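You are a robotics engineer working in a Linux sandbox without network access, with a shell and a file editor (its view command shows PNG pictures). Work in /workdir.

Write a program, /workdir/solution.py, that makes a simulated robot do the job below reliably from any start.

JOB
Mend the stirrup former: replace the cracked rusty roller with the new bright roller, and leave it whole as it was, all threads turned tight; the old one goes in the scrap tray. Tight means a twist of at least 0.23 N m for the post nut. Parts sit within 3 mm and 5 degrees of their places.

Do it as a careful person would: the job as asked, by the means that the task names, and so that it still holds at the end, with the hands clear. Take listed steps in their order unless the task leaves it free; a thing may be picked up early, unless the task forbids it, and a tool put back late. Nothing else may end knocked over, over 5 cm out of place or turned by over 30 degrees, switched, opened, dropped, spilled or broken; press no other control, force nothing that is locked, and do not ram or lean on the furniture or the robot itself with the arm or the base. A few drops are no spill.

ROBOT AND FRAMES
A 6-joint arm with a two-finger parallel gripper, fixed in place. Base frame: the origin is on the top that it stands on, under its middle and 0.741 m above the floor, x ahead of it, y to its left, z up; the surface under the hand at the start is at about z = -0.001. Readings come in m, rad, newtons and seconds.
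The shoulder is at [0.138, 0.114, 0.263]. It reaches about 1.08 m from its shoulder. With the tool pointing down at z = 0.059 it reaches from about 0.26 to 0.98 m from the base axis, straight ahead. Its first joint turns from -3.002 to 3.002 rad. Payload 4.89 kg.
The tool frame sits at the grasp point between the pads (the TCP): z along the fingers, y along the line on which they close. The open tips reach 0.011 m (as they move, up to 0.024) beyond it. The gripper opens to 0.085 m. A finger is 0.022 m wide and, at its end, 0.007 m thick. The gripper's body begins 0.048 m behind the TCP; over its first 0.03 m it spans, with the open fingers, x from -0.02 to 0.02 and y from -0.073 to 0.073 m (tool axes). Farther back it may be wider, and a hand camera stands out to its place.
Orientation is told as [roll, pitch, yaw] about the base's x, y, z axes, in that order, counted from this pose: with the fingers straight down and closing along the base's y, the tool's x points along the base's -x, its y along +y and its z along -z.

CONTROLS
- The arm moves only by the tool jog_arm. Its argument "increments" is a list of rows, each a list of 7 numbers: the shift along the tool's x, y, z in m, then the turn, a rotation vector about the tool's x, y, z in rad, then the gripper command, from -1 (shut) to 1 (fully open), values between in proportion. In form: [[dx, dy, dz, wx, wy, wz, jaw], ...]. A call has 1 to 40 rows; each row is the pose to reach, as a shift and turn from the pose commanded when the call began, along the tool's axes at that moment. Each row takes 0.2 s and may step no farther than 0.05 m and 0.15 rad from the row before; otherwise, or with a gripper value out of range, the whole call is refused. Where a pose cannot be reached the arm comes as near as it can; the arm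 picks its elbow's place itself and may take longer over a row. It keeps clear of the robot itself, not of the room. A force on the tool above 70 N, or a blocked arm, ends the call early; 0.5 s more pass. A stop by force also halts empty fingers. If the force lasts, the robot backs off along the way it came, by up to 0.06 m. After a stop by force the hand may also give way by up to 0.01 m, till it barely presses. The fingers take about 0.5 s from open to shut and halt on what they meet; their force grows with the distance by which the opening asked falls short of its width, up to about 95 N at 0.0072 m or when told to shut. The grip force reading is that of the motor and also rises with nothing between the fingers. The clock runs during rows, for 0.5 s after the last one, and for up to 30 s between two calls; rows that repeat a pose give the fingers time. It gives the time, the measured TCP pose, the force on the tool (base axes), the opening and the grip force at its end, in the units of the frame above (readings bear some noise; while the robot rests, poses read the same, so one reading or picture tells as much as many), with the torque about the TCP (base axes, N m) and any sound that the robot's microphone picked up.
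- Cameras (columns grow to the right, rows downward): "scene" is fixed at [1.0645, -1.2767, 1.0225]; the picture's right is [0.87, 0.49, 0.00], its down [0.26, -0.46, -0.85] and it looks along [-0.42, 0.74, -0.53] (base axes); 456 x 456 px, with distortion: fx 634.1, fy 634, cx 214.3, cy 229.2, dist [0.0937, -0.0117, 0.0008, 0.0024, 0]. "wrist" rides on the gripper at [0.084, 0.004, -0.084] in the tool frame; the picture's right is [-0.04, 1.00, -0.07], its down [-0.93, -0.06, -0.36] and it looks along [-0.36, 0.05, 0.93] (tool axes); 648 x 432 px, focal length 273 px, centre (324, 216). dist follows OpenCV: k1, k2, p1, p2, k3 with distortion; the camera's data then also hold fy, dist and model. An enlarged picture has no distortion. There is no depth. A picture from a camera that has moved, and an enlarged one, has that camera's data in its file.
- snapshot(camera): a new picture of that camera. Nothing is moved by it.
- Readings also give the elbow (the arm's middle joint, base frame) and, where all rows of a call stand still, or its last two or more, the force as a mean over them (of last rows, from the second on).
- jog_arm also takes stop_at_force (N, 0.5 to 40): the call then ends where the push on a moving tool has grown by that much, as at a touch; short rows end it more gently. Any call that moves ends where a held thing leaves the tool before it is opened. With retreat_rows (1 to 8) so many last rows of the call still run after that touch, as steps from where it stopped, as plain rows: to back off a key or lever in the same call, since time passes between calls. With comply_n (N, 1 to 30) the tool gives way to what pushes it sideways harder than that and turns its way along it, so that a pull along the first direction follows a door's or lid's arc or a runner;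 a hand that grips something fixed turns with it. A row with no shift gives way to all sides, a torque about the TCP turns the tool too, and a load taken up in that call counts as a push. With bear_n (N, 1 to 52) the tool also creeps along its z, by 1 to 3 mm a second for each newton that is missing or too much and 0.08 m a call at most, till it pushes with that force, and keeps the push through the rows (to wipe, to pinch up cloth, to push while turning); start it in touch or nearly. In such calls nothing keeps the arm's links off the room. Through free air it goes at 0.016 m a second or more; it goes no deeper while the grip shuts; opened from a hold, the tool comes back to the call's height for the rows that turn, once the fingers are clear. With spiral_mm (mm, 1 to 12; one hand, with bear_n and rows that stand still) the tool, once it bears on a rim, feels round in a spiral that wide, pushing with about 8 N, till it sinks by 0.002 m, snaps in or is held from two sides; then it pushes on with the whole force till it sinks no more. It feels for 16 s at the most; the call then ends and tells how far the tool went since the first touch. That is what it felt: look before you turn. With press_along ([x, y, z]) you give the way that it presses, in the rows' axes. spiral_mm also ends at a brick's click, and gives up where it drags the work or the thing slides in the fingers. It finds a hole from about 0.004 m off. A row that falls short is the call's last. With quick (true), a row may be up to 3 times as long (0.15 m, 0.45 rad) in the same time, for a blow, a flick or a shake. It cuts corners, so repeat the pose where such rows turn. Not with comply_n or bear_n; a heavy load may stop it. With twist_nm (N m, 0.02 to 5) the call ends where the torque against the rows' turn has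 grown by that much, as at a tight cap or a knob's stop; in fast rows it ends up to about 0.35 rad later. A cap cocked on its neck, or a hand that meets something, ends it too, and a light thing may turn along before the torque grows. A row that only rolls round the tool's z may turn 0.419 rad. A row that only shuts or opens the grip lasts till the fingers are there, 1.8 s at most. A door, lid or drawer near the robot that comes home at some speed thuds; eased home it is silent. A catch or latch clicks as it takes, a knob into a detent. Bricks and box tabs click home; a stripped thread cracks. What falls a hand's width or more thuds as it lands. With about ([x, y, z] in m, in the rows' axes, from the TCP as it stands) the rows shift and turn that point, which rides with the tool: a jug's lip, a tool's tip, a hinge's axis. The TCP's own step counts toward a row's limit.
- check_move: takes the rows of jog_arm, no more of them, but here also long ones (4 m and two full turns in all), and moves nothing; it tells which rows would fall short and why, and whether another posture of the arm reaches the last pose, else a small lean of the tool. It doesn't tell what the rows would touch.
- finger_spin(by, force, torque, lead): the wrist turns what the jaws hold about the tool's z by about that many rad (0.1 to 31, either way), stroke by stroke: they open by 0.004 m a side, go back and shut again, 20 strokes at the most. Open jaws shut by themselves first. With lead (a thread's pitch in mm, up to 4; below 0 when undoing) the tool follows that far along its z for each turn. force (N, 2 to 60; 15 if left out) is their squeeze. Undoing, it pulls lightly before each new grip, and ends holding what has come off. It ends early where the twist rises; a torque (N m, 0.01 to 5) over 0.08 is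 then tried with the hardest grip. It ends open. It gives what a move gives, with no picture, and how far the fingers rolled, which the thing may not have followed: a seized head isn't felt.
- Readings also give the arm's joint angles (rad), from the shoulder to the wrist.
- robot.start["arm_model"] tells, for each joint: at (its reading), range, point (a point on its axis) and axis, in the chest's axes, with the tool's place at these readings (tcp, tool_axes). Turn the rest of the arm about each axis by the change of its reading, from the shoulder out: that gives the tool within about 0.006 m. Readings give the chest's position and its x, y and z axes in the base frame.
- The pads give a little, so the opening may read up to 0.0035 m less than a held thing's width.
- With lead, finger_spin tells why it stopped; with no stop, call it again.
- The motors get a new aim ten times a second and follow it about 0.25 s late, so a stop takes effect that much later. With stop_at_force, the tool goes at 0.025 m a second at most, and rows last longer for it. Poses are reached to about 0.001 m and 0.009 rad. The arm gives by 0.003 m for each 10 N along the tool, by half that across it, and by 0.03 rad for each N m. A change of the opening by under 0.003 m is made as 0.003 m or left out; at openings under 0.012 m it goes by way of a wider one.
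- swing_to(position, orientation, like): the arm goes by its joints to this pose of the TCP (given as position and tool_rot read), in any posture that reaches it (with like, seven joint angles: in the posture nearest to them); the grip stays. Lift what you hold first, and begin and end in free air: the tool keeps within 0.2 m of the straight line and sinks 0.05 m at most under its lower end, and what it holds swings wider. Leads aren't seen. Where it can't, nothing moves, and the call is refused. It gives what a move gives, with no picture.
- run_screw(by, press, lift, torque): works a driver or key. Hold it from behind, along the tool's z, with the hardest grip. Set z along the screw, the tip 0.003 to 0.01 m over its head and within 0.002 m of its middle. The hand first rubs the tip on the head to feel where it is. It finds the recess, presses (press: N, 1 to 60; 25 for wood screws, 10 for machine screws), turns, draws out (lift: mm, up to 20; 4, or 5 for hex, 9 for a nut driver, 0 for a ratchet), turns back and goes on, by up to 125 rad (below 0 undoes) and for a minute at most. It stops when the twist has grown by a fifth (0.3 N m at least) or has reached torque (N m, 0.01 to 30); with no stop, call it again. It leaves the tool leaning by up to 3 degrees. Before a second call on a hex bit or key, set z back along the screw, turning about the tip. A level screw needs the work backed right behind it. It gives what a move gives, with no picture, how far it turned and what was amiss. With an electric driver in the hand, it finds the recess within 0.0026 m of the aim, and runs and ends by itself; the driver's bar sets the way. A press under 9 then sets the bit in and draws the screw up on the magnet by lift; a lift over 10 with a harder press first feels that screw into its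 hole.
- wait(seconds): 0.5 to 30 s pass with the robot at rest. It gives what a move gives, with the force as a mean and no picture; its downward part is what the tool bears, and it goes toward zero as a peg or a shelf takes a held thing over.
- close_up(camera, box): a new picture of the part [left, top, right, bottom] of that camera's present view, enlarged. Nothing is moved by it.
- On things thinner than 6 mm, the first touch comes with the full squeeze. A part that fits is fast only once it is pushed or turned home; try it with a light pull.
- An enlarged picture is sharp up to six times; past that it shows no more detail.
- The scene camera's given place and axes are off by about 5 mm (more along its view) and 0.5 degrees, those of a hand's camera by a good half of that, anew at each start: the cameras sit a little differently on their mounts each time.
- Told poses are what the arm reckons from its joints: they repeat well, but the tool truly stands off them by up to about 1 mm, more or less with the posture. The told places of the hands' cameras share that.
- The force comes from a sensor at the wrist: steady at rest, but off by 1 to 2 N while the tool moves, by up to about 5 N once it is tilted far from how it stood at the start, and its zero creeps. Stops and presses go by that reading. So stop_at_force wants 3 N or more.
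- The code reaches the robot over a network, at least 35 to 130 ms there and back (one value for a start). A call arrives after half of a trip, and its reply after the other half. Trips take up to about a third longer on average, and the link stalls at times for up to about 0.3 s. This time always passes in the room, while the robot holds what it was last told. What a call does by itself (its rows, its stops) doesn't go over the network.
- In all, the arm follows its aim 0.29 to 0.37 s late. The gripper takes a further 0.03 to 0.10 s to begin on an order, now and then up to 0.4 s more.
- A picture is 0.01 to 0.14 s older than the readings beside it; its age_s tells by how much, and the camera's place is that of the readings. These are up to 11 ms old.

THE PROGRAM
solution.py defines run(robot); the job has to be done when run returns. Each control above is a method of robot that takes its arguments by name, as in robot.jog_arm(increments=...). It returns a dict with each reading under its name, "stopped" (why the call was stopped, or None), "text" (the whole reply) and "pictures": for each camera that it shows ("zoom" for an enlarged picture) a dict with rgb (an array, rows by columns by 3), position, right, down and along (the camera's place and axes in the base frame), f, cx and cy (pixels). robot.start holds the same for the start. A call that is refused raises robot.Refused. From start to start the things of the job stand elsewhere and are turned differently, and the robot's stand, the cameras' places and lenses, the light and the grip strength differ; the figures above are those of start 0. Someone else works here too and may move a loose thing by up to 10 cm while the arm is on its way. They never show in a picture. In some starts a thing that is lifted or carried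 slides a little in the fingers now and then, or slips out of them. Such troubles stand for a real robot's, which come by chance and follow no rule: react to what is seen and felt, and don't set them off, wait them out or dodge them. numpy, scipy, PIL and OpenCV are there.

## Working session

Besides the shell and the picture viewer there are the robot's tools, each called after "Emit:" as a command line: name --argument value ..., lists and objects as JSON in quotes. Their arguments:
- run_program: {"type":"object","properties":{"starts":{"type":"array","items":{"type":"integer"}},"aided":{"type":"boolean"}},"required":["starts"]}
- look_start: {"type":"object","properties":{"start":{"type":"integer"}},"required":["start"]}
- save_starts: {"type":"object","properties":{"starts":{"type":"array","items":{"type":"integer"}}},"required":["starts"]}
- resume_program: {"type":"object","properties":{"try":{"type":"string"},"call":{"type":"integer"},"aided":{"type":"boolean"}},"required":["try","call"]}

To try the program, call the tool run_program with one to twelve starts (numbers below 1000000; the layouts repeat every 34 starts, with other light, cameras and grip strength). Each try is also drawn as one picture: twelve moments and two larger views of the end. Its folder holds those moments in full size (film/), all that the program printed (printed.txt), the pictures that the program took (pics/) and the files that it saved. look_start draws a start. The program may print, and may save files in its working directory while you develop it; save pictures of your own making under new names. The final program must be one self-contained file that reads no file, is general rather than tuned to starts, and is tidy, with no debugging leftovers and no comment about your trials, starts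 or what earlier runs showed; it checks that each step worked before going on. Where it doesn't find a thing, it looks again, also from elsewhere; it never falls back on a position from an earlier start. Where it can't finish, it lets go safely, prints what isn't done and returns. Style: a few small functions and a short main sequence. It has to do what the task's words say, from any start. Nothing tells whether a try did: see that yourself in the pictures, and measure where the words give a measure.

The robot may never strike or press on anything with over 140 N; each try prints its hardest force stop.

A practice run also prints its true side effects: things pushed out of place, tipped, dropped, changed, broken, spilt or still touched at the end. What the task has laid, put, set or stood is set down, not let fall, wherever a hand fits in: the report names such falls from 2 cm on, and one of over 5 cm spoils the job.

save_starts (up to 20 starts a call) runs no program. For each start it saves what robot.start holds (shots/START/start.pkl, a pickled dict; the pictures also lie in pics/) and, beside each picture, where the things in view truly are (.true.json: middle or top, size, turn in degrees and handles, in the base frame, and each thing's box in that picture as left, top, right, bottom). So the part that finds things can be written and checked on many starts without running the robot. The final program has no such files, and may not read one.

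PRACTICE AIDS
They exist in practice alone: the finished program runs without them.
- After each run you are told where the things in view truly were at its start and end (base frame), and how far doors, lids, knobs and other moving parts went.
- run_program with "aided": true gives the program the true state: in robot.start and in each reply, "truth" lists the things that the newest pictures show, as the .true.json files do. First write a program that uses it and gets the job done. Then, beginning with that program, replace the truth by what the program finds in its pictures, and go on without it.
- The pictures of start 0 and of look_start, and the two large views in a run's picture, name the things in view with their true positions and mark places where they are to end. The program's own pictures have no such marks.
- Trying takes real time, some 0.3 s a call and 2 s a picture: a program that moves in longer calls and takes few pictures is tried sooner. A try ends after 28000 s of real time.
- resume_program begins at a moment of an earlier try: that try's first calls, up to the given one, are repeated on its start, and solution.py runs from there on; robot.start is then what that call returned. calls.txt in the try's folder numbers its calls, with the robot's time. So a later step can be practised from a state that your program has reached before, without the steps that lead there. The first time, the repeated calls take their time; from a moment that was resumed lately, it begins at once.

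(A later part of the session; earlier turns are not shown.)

View /workdir/dev/m_scene_0.png

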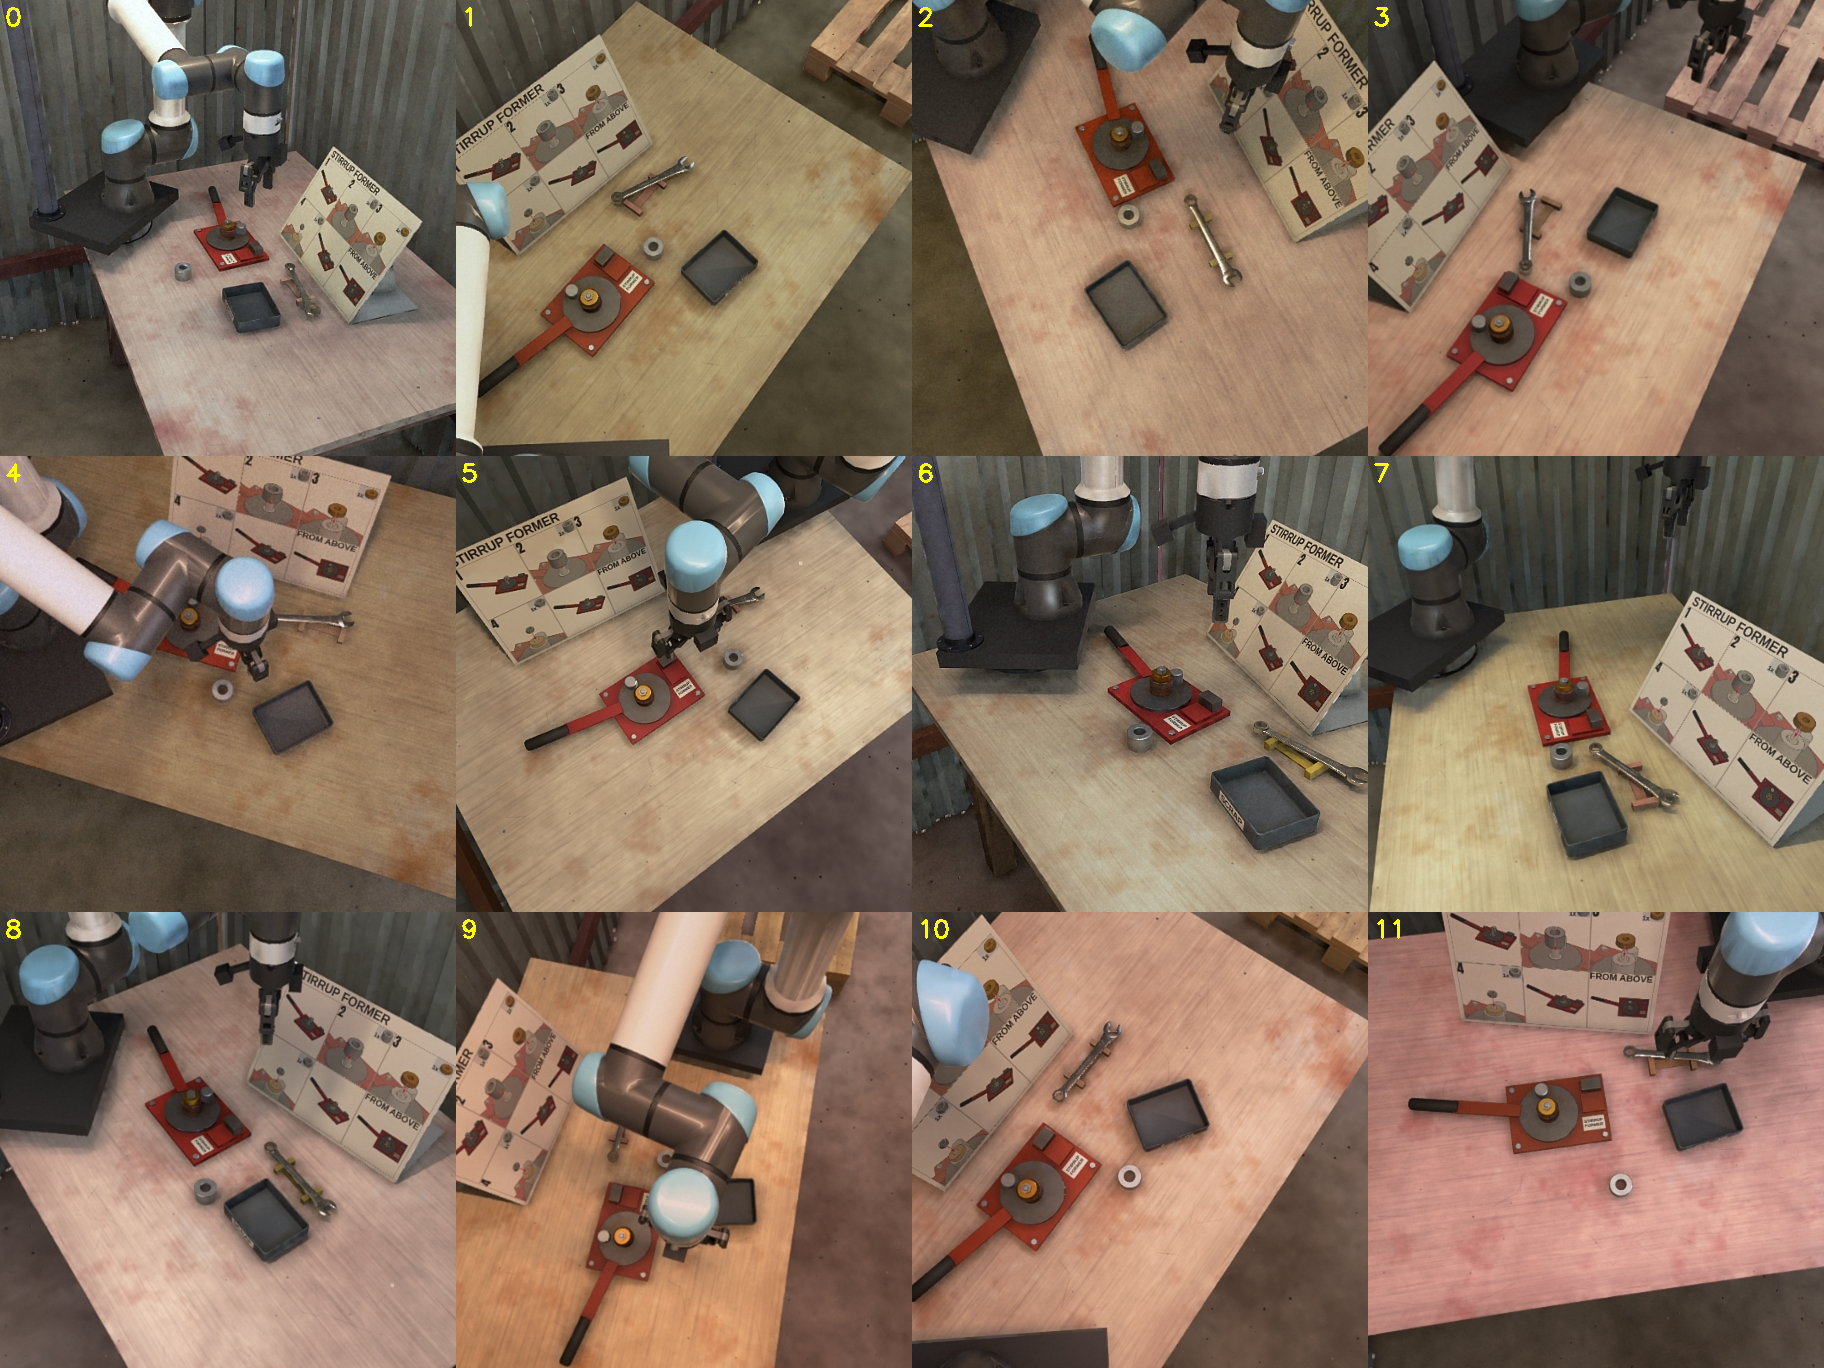

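View /workdir/dev/m_wrist_0.png

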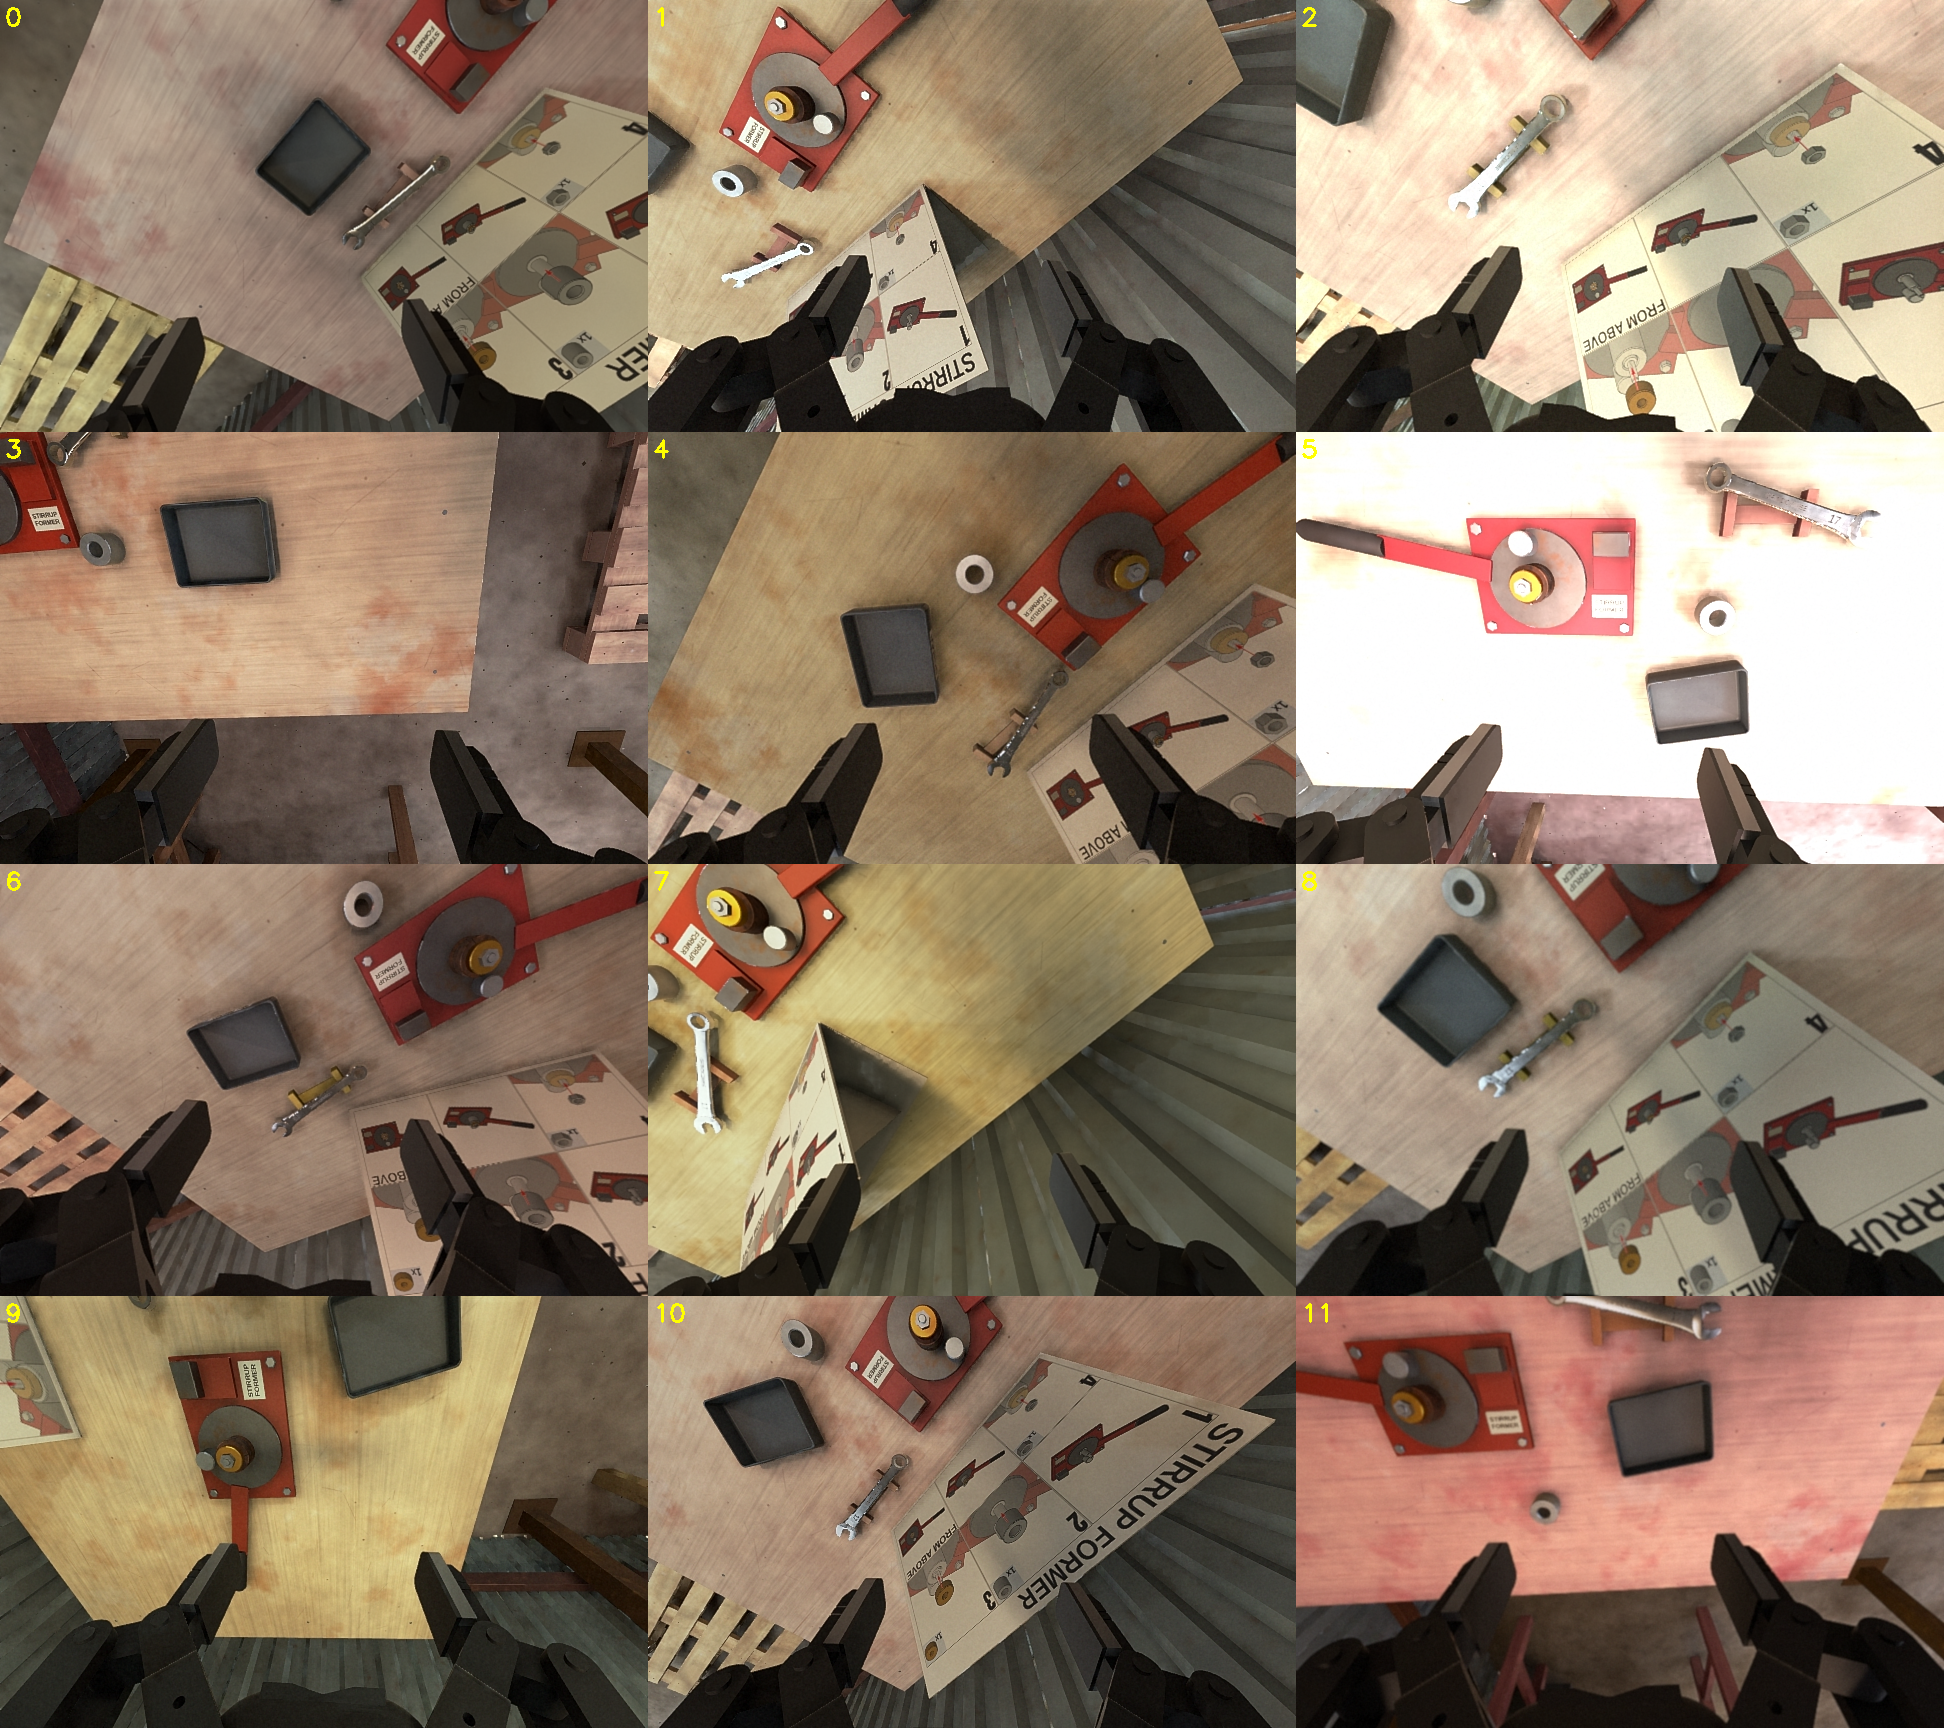

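View /workdir/dev/m_scene_1.png

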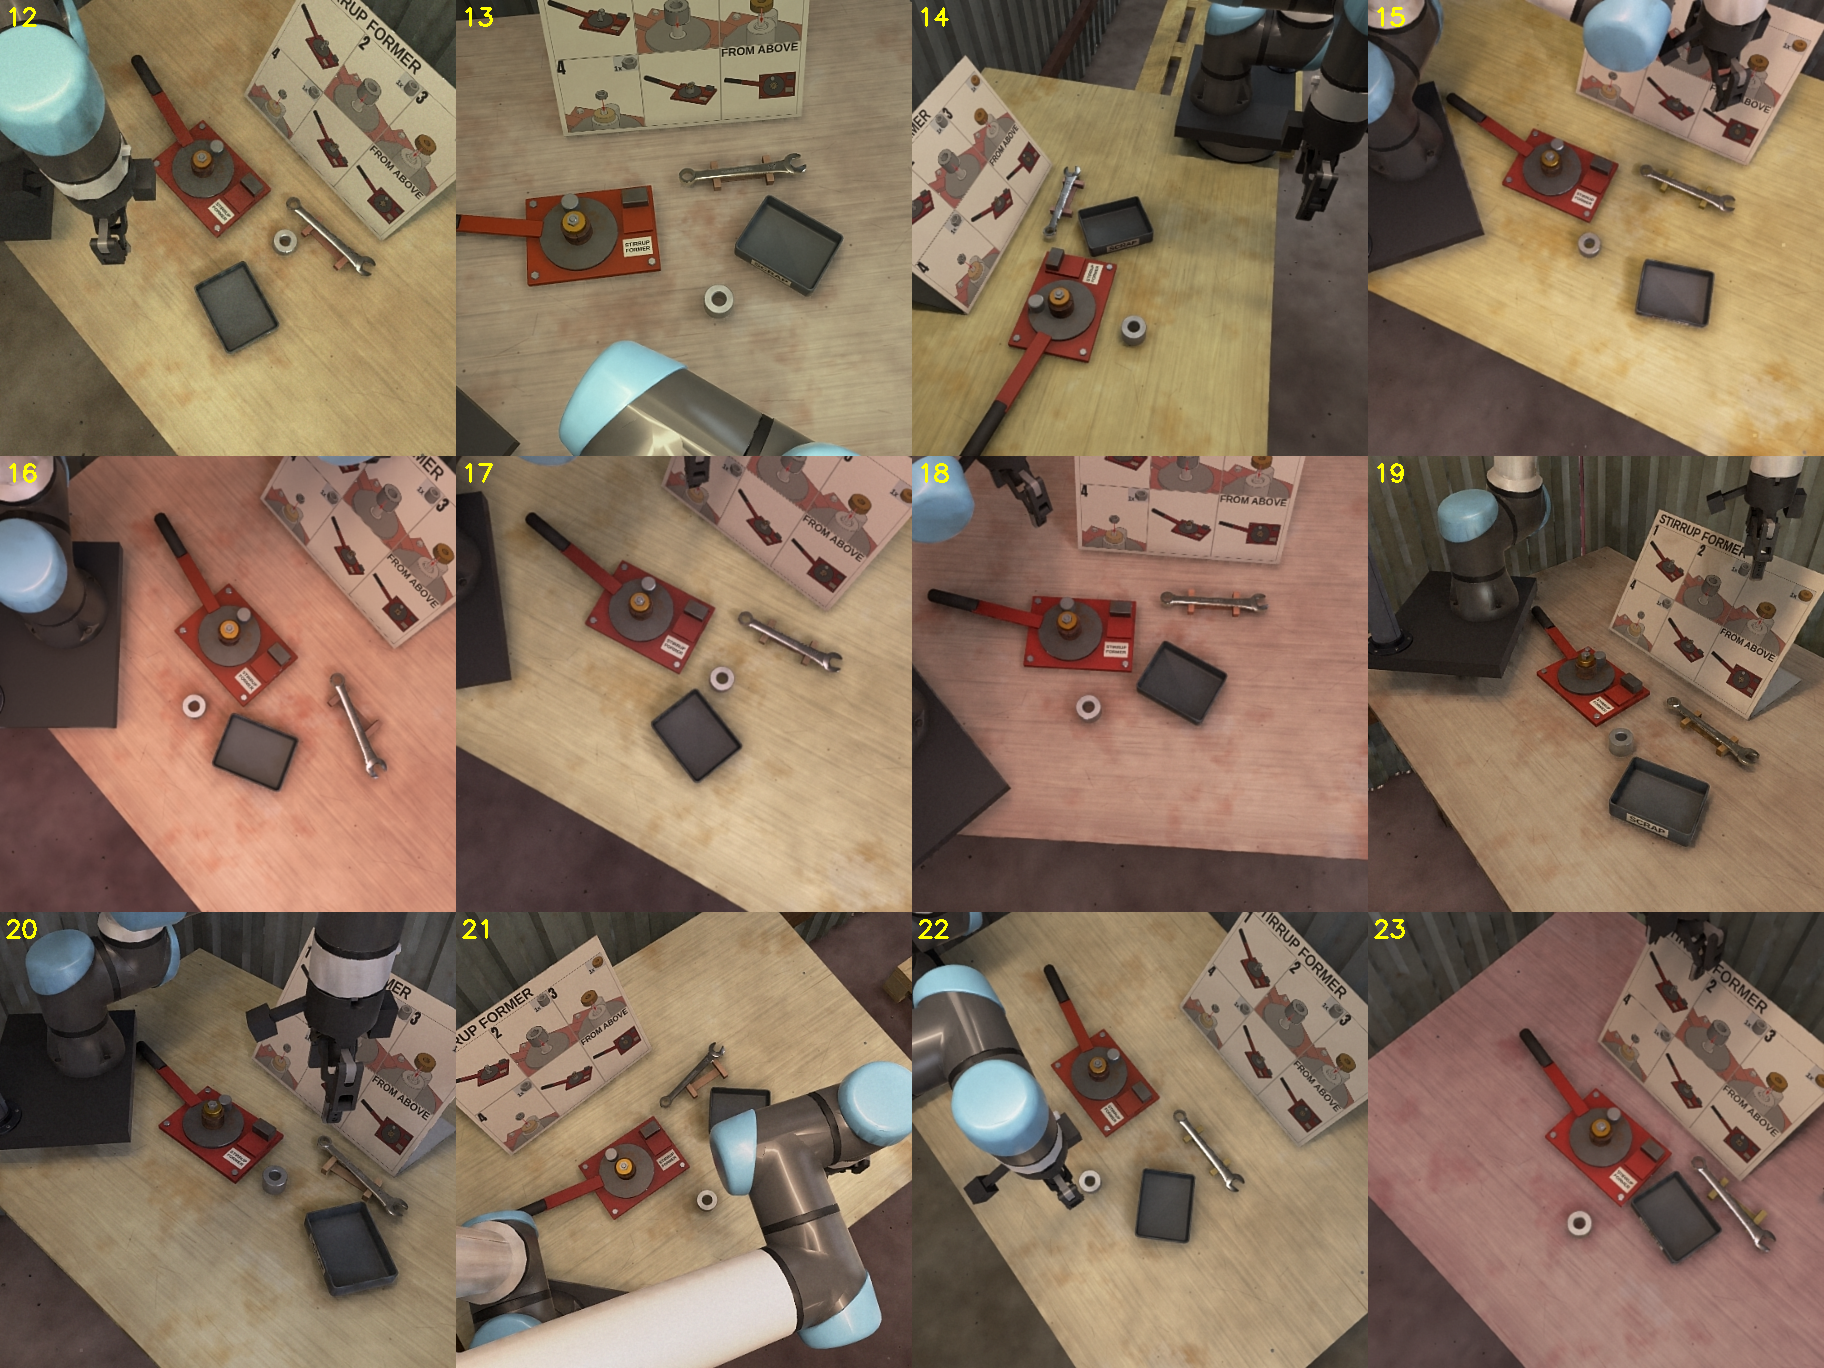

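View /workdir/dev/m_scene_2.png

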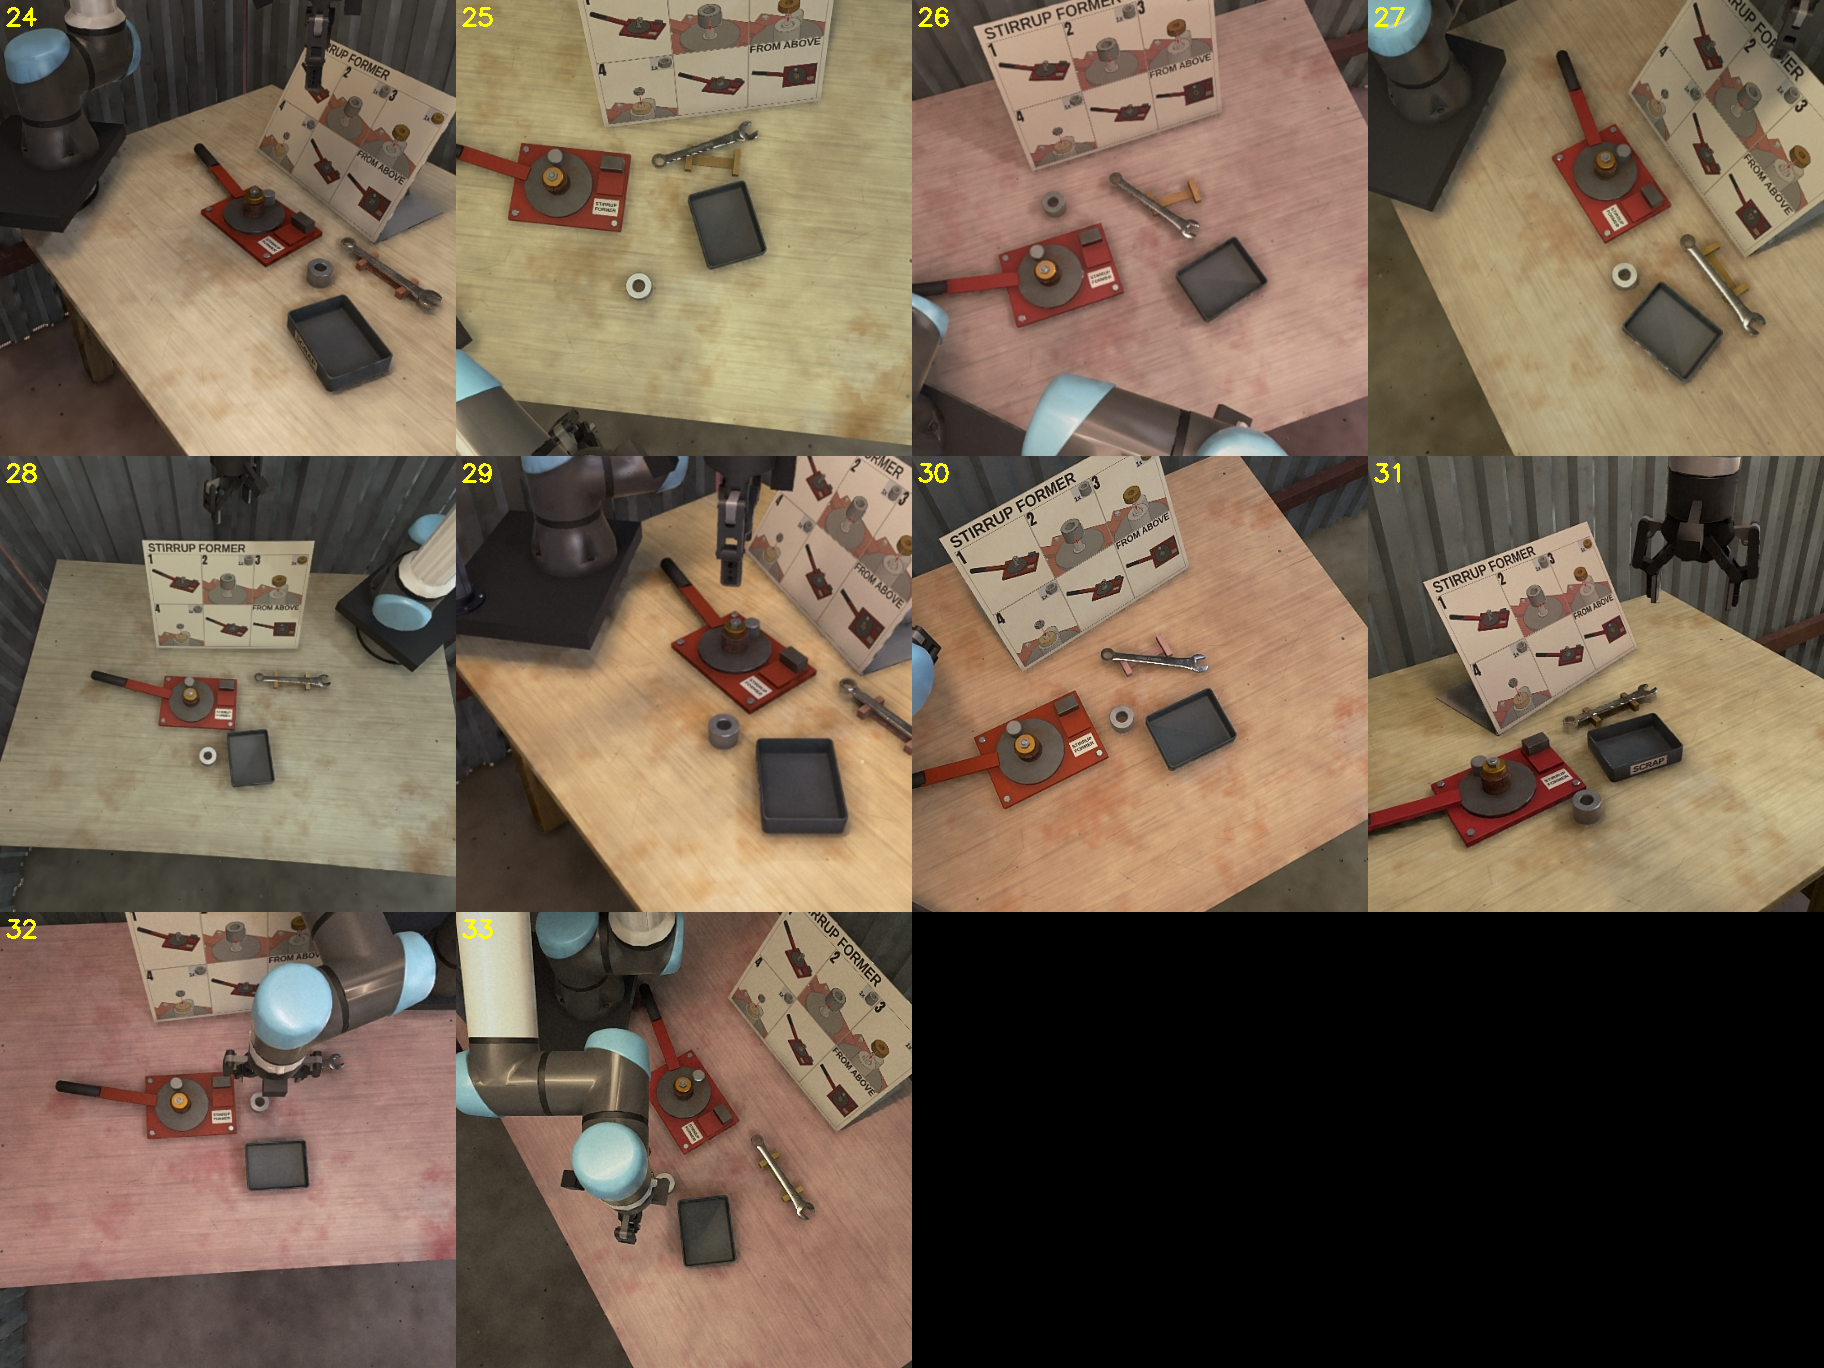

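```bash
cd /workdir; cat > solution.py <<'E'
import numpy as np, pickle
from scipy.spatial.transform import Rotation as Rot
R0=np.diag([-1.,1,-1])
def Rof(rpy): return Rot.from_euler('xyz',rpy).as_matrix()@R0
class Arm:
    def __init__(s,robot):
        s.r=robot; s.last=robot.start; s.jaw=1
    def pose(s): return np.array(s.last['position']),Rof(s.last['tool_rot'])
    def move(s,p,R,jaw=None,**kw):
        if jaw is not None: s.jaw=jaw
        p0,Ra=s.pose()
        d=Ra.T@(np.array(p)-p0); w=Rot.from_matrix(Ra.T@R).as_rotvec()
        n=int(max(np.ceil(np.linalg.norm(d)/0.04),np.ceil(np.linalg.norm(w)/0.14),1))
        rows=[[*(d*k/n),*(w*k/n),s.jaw] for k in range(1,n+1)]
        s.last=s.r.jog_arm(increments=[[float(x) for x in r] for r in rows],**kw)
        print('move',np.round(p,4),'->',s.last['position'],s.last['tool_rot'],s.last['stopped'],list(s.last['pictures']))
        return s.last
def run(robot):
    print(robot.start.keys())
    print(robot.start['truth'])
    a=Arm(robot)
    T={t['name']:t for t in robot.start['truth']}
    r=robot.close_up(camera='scene',box=[275,140,430,330]); print(r['text']); print({k:v for k,v in r['pictures']['zoom'].items() if k!='rgb'})
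    r=robot.close_up(camera='scene',box=[190,195,266,271])
    c=np.array(T['post nut']['centre'])
    r=a.move(c+[0,0,0.25],Rof([0,0,0])); print(r['text'])
    r=a.move(c+[0,0,0.12],Rof([0,0,0]))
    r=robot.snapshot(camera='wrist'); print(r['text'])
    r=a.move(c+[0.03,0,0.04],Rof([0,0,0]))
    r=robot.snapshot(camera='wrist')
    r=robot.close_up(camera='wrist',box=[216,144,432,288]); print(r['text']); print({k:v for k,v in r['pictures']['zoom'].items() if k!='rgb'})
    r=a.move(c+[0.0,0,0.25],Rof([0,0,0]))
    r=a.move([0.45,-0.1,0.32],Rof([0,0,0.85]))
    r=a.move([0.52,-0.05,0.25],Rof([0,-0.5,0.85]))
    r=robot.snapshot(camera='wrist')
    r=robot.close_up(camera='wrist',box=[108,0,540,288])
E
```

```text
(no output)
```

Emit:
run_program --starts '[0]' --aided true

```text
start 0: the program ran to its end; ended at 11 s after 13 calls; force stops 0; side effects: none; picture: runs/003_start0/film.png
truly, at the start (base frame, m): bright roller middle [0.32, -0.12, 0.015], turned -118.0 degrees; brass collar middle [0.345, 0.083, 0.059], turned -40.0 degrees; post nut middle [0.345, 0.083, 0.069], turned -40.0 degrees; cracked rusty roller middle [0.345, 0.083, 0.036], turned -40.0 degrees; mend tray top [0.542, -0.163, 0.003], turned -45.0 degrees; scrap tray middle [0.542, -0.163, 0.016], turned -45.0 degrees; combination spanner middle [0.622, -0.035, 0.018], turned -49.0 degrees; leaflet middle [0.678, 0.123, 0.132], turned -42.0 degrees
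truly, at the end (base frame, m): bright roller middle [0.32, -0.12, 0.015], turned -118.0 degrees; brass collar middle [0.345, 0.083, 0.059], turned -40.0 degrees; post nut middle [0.345, 0.083, 0.069], turned -40.0 degrees; cracked rusty roller middle [0.345, 0.083, 0.036], turned -40.0 degrees; mend tray top [0.542, -0.163, 0.003], turned -45.0 degrees; combination spanner middle [0.622, -0.035, 0.018], turned -49.0 degrees; scrap tray middle [0.542, -0.163, 0.016], turned -45.0 degrees; leaflet middle [0.678, 0.123, 0.132], turned -42.0 degrees; stirrup former lever middle [0.29, 0.158, 0.018], turned to 0.0 degrees (shut 0.0, open 100.0)
truly, parts that move: stirrup former lever turns from 0 (shut) to 100 (open) degrees: 0 at the start, 0 to 0 on the way, 0 at the end
 {'name': 'brass collar', 'centre': [0.345, 0.083, 0.059], 'size': [0.036, 0.036, 0.012], 'yaw': -40.0, 'tilt': 0, 'foot_top_z': [0.053, 0.065]}, {'name': 'post nut', 'centre': [0.345, 0.083, 0.069], 'size': [0.017, 0.02, 0.008], 'yaw': -40.0, 'tilt': 0, 'foot_top_z': [0.065, 0.073]}, {'name': 'cracked rusty roller', 'centre': [0.345, 0.083, 0.036], 'size': [0.046, 0.046, 0.032], 'yaw': -40.0, 'tilt': 0, 'foot_top_z': [0.02, 0.052]}, {'name': 'mend tray', 'top': [0.542, -0.163, 0.003], 'size': [0.134, 0.104], 'yaw': -45.0}, {'name': 'scrap tray', 'centre': [0.542, -0.163, 0.016], 'size': [0.14, 0.11, 0.035], 'yaw': -45.0, 'tilt': 0, 'foot_top_z': [-0.001, 0.034]}, {'name': 'combination spanner', 'centre': [0.622, -0.035, 0.018], 'size': [0.215, 0.039, 0.011], 'yaw': -49.0, 'tilt': 2, 'foot_top_z': [0.011, 0.024], 'handles': [[0.622, -0.036, 0.018]]}, {'name': 'leaflet', 'centre': [0.678, 0.123, 0.132], 'size': [0.42, 0.193, 0.265], 'yaw': -42.0, 'tilt': 0, 'foot_top_z': [-0.001, 0.264]}]
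2.41 times; it has an f, cx and cy of its own
{'position': array([ 1.0645, -1.2767,  1.0225]), 'right': array([0.8695, 0.4939, 0.    ]), 'down': array([ 0.2637, -0.4644, -0.8455]), 'along': array([-0.4176,  0.7352, -0.534 ]), 'f': 1526.6, 'cx': -101.3, 'cy': 214.2, 'age_s': 0.043}
move [0.345 0.083 0.319] -> [0.3446, 0.083, 0.3188] [-0.004, -0.002, 0.0] None []
time_s: 2.5
position: [0.3446, 0.083, 0.3188]
tool_rot: [-0.004, -0.002, 0.0]
ft_force: [-0.4, 0.0, 0.2]
torque: [0.01, -0.07, 0.0]
width: 0.0853
finger_force: 0.1
joint angles: [-0.183, -0.55, 0.0, 2.286, 1.737, 1.574, -0.183]
elbow: [-0.1569, 0.0468, 0.6249]
joints allow a turn about the tool's z of: [3.142, -2.793]
chest position: [-0.0001, 0.0, 0.2629]
chest axes: [[1.0, 0.0001, 0.0], [-0.0001, 1.0, 0.0], [0.0, 0.0, 1.0]]
move [0.345 0.083 0.189] -> [0.3448, 0.0838, 0.1887] [0.005, 0.003, 0.0] None []
taken
move [0.375 0.083 0.109] -> [0.3754, 0.0827, 0.1095] [-0.003, 0.005, -0.002] None []
3.00 times; it has an f, cx and cy of its own
{'position': array([0.2914, 0.0868, 0.193 ]), 'right': array([0.0439, 0.9969, 0.064 ]), 'down': array([ 0.9317, -0.0639,  0.3575]), 'along': array([ 0.3605,  0.044 , -0.9317]), 'f': 818.3, 'cx': 324.0, 'cy': 216.0, 'age_s': 0.034}
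move [0.345 0.083 0.319] -> [0.3436, 0.0828, 0.3189] [-0.002, -0.005, 0.0] None []
move [ 0.45 -0.1   0.32] -> [0.4507, -0.1008, 0.3192] [0.003, -0.005, 0.857] None []
move [ 0.52 -0.05  0.25] -> [0.5198, -0.0506, 0.2507] [-0.004, -0.494, 0.843] None []
```

```bash
cd /workdir; ls -R runs/003_start0; cat runs/003_start0/calls.txt
```

```text
runs/003_start0:
calls.txt
film
film.png
pics
printed.txt
solution.py

runs/003_start0/film:
00_0s.png
01_0s.png
02_5s.png
03_5s.png
04_5s.png
05_5s.png
06_11s.png
07_11s.png
08_11s.png
09_11s.png
10_11s.png
11_11s.png

runs/003_start0/pics:
000_scene.json
000_scene.png
000_wrist.json
000_wrist.png
001_zoom.json
001_zoom.png
002_zoom.json
002_zoom.png
005_wrist.json
005_wrist.png
008_wrist.json
008_wrist.png
009_zoom.json
009_zoom.png
014_wrist.json
014_wrist.png
015_zoom.json
015_zoom.png
1 0.0 s close_up
2 0.1 s close_up
3 2.5 s jog_arm
4 4.0 s jog_arm
5 4.0 s snapshot
6 5.3 s jog_arm
7 5.3 s snapshot
8 5.4 s close_up
9 7.2 s jog_arm
10 9.3 s jog_arm
11 10.7 s jog_arm
12 10.7 s snapshot
13 10.8 s close_up
```

View /workdir/runs/003_start0/film.png

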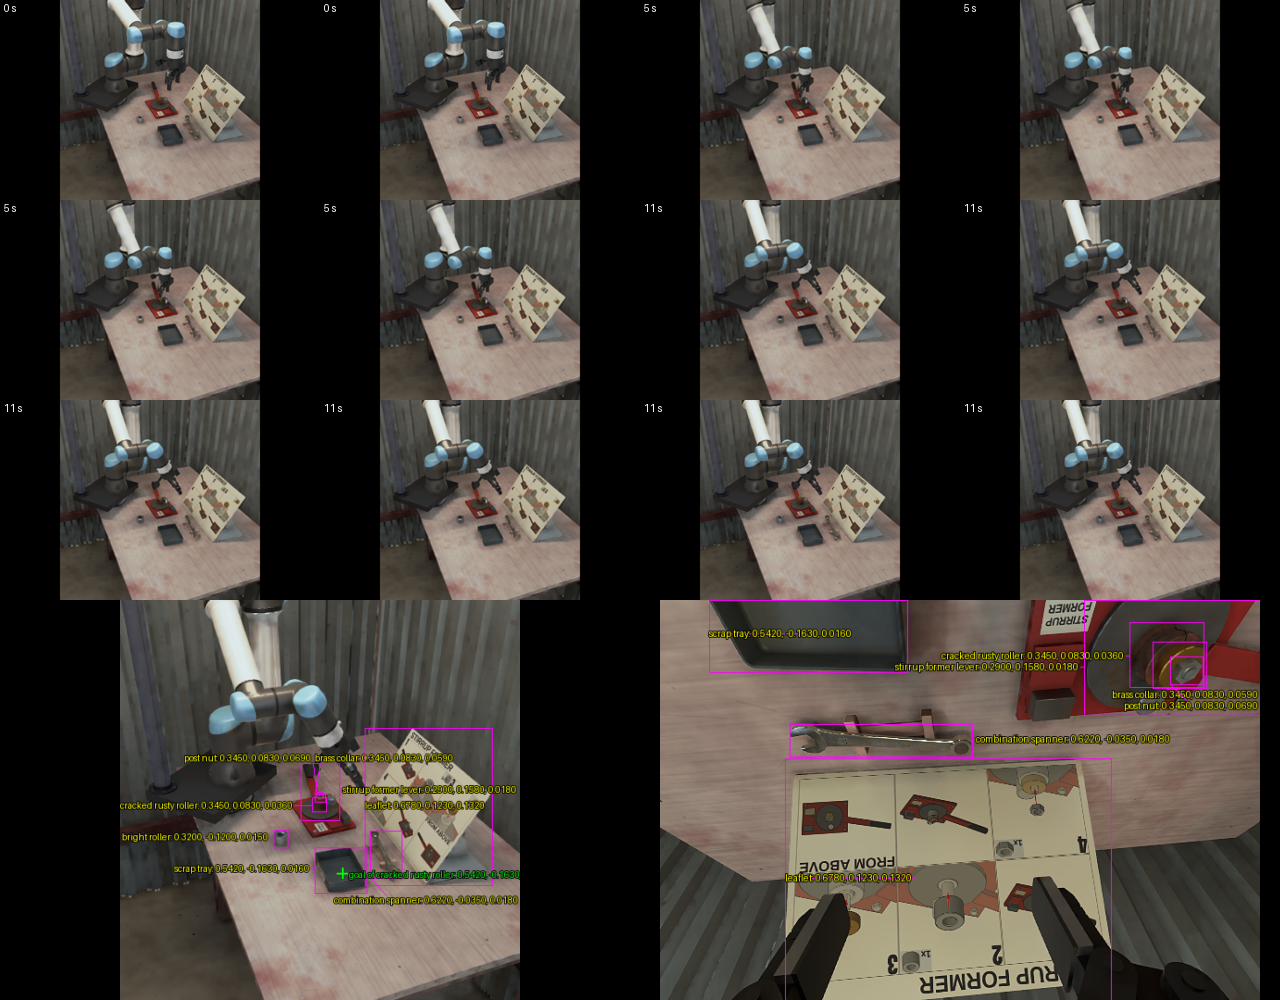

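```bash
cd /workdir; cat > dev/tile.py <<'E'
import sys,cv2,numpy as np
out,cols=sys.argv[1],int(sys.argv[2]); fs=sys.argv[3:]
ims=[cv2.imread(f) for f in fs]
h=max(i.shape[0] for i in ims); w=max(i.shape[1] for i in ims)
T=[]
for f,i in zip(fs,ims):
    t=np.zeros((h,w,3),np.uint8); t[:i.shape[0],:i.shape[1]]=i
    cv2.putText(t,f.split('/')[-1] if 'runs' not in f else f.split('/')[1][4:]+' '+f.split('/')[-1],(4,14),0,0.45,(0,255,255),1); T.append(t)
while len(T)%cols: T.append(np.zeros((h,w,3),np.uint8))
cv2.imwrite(out,np.vstack([np.hstack(T[i:i+cols]) for i in range(0,len(T),cols)]))
E
P=runs/003_start0/pics; python3 dev/tile.py dev/t.png 2 $P/001_zoom.png $P/002_zoom.png $P/005_wrist.png $P/008_wrist.png $P/009_zoom.png $P/015_zoom.png; cat $P/002_zoom.json
```

```text
{"position": [1.0645, -1.2767, 1.0225], "right": [0.8695, 0.4939, 0.0], "down": [0.2637, -0.4644, -0.8455], "along": [-0.4176, 0.7352, -0.534], "f": 3805.6, "cx": 146.0, "cy": 205.3, "age_s": 0.026}
```

View /workdir/dev/t.png

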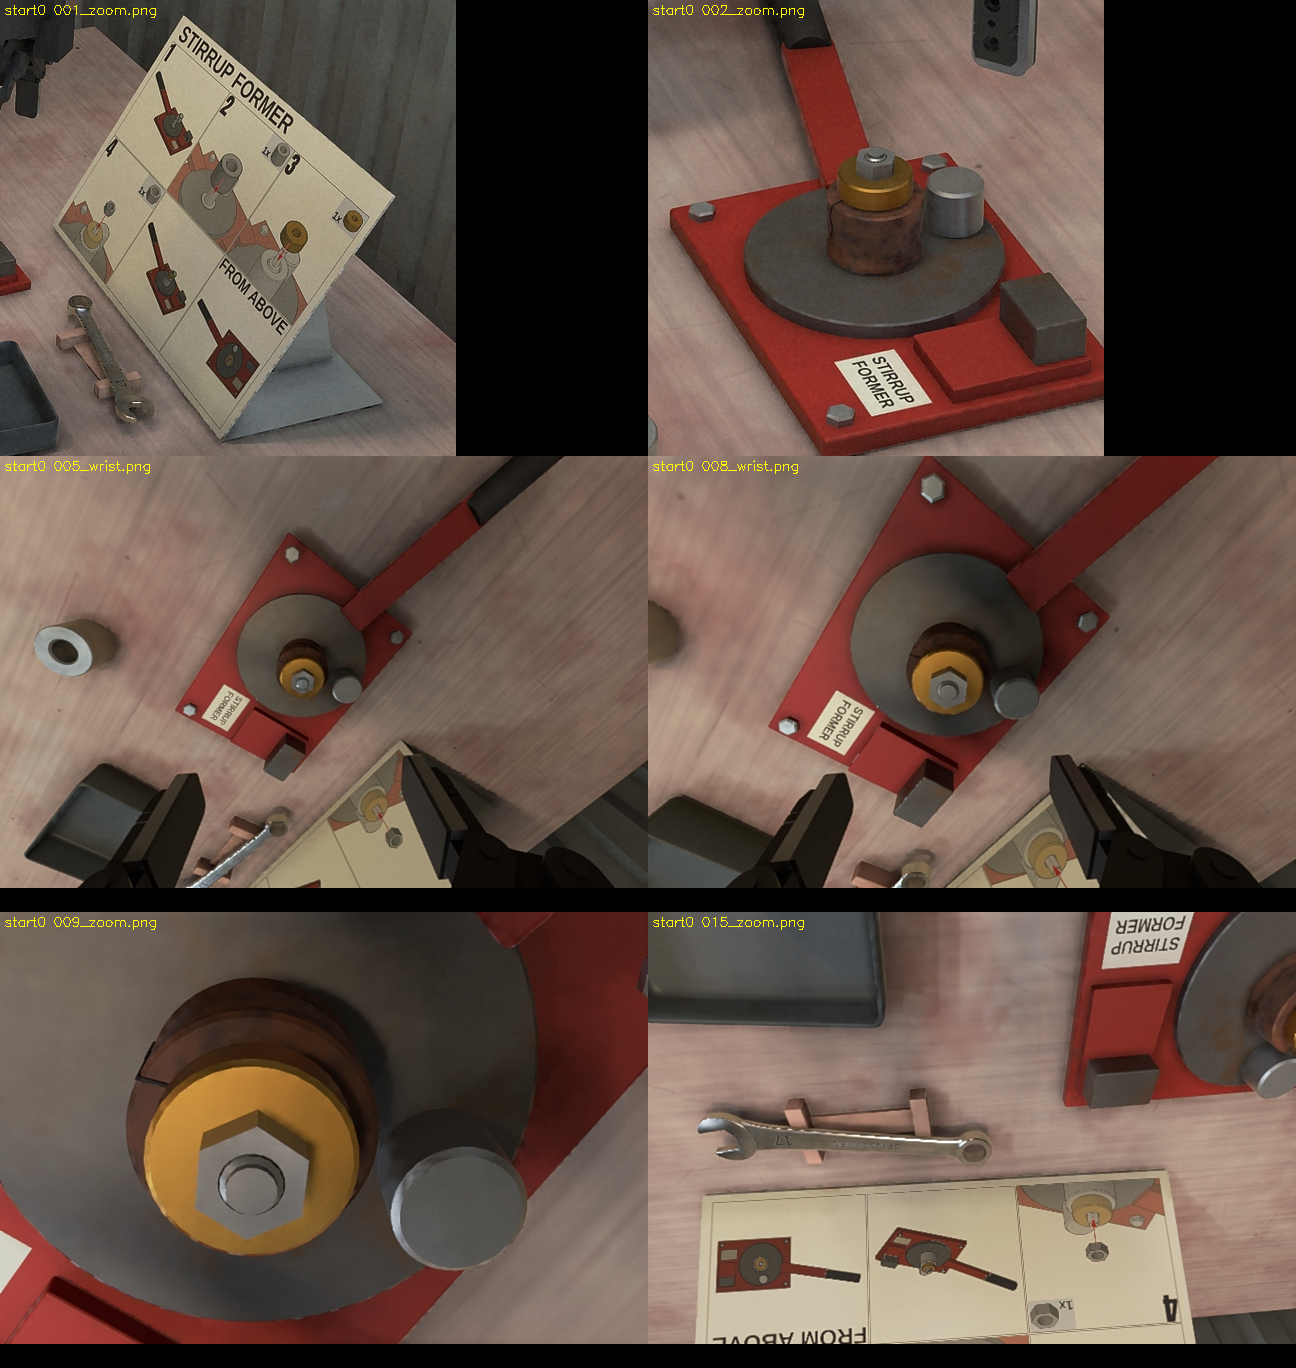

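```bash
cd /workdir; cat > dev/head.py <<'E'
import numpy as np, pickle
from scipy.spatial.transform import Rotation as Rot
R0=np.diag([-1.,1,-1])
def Rof(rpy): return Rot.from_euler('xyz',rpy).as_matrix()@R0
def Ry(y): return Rof([0,0,y])
def tips(w): return 0.011+np.sqrt(0.0575**2-(0.037-(0.085-w)/2)**2)-0.044
def jawof(w): return float(np.clip(2*w/0.085-1,-1,1))
def show(tag,r):
    print(tag,'t',r['time_s'],'p',r['position'],'r',r['tool_rot'],'F',r['ft_force'],'T',r['torque'],'w',r['width'],'g',r['finger_force'],r['stopped'])
    known=('time_s','position','tool_rot','ft_force','torque','width','finger_force','joint angles','elbow','chest','joints allow','truth')
    for l in r['text'].split('\n'):
        if not l.startswith(known): print('     |',l[:400])
class Arm:
    def __init__(s,robot,jaw=1):
        s.r=robot; s.last=robot.start; s.jaw=jaw
    def pose(s): return np.array(s.last['position']),Rof(s.last['tool_rot'])
    def move(s,p,R,jaw=None,step=0.04,hold=0,**kw):
        if jaw is not None: s.jaw=jaw
        p0,Ra=s.pose()
        d=Ra.T@(np.array(p)-p0); w=Rot.from_matrix(Ra.T@R).as_rotvec()
        n=int(max(np.ceil(np.linalg.norm(d)/step),np.ceil(np.linalg.norm(w)/0.14),1))
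        rows=[[*(d*k/n),*(w*k/n),s.jaw] for k in range(1,n+1)]
        rows+=[rows[-1]]*hold
        s.last=s.r.jog_arm(increments=[[float(x) for x in r] for r in rows],**kw)
        show('move '+str(np.round(p,4)),s.last)
        return s.last
    def grip(s,jaw,n=1):
        s.jaw=jaw
        s.last=s.r.jog_arm(increments=[[0,0,0,0,0,0,jaw]]*n); show('grip',s.last); return s.last
    def call(s,name,**kw):
        s.last=getattr(s.r,name)(**kw); show(name+str(kw),s.last); return s.last
    def truth(s):
        r=s.r.snapshot(camera='wrist')
        T={t['name']:t for t in r['truth']}
        for k in ('post nut','brass collar','cracked rusty roller','bright roller'):
            if k in T: print('   TRUE',k,T[k]['centre'],T[k]['yaw'],T[k]['tilt'])
        return T
E
cat dev/head.py > solution.py; cat >> solution.py <<'E'
def run(robot):
    a=Arm(robot)
    T={t['name']:t for t in robot.start['truth']}
    c=np.array(T['post nut']['centre']); yaw=np.radians(T['post nut']['yaw'])+np.pi/2
    yaw=(yaw+np.pi/6)%(np.pi/3)-np.pi/6
    q=np.array([0.42,-0.2,0.0])
    a.move(q+[0,0,0.06],Ry(0))
    for k in range(3): a.move(q+[0,0,0.06],Ry(0))
    for w in (0.085,0.046,0.02,0):
        a.move(q+[0,0,0.035],Ry(0),jaw=jawof(w),hold=3)
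        a.move(q+[0,0,0.0],Ry(0),step=0.002,stop_at_force=4)
        a.call('wait',seconds=0.5)
        print('tips model',tips(a.last['width']))
    a.move(q+[0,0,0.15],Ry(0),jaw=jawof(0.032))
    a.move(c+[0,0,0.08],Ry(yaw))
    p=c+[0,0,-0.004+0.001+tips(0.017)]
    a.move(p+[0,0,0.012],Ry(yaw))
    a.move(p+[0,0,0.012],Ry(yaw))
    a.move(p,Ry(yaw),step=0.004,stop_at_force=5)
    a.truth()
    a.call('finger_spin',by=-6,force=30,torque=1.0,lead=-1.5)
    a.truth()
    a.call('finger_spin',by=-31,force=20,torque=1.0,lead=-1.5)
    a.truth()
E
```

```text
(no output)
```

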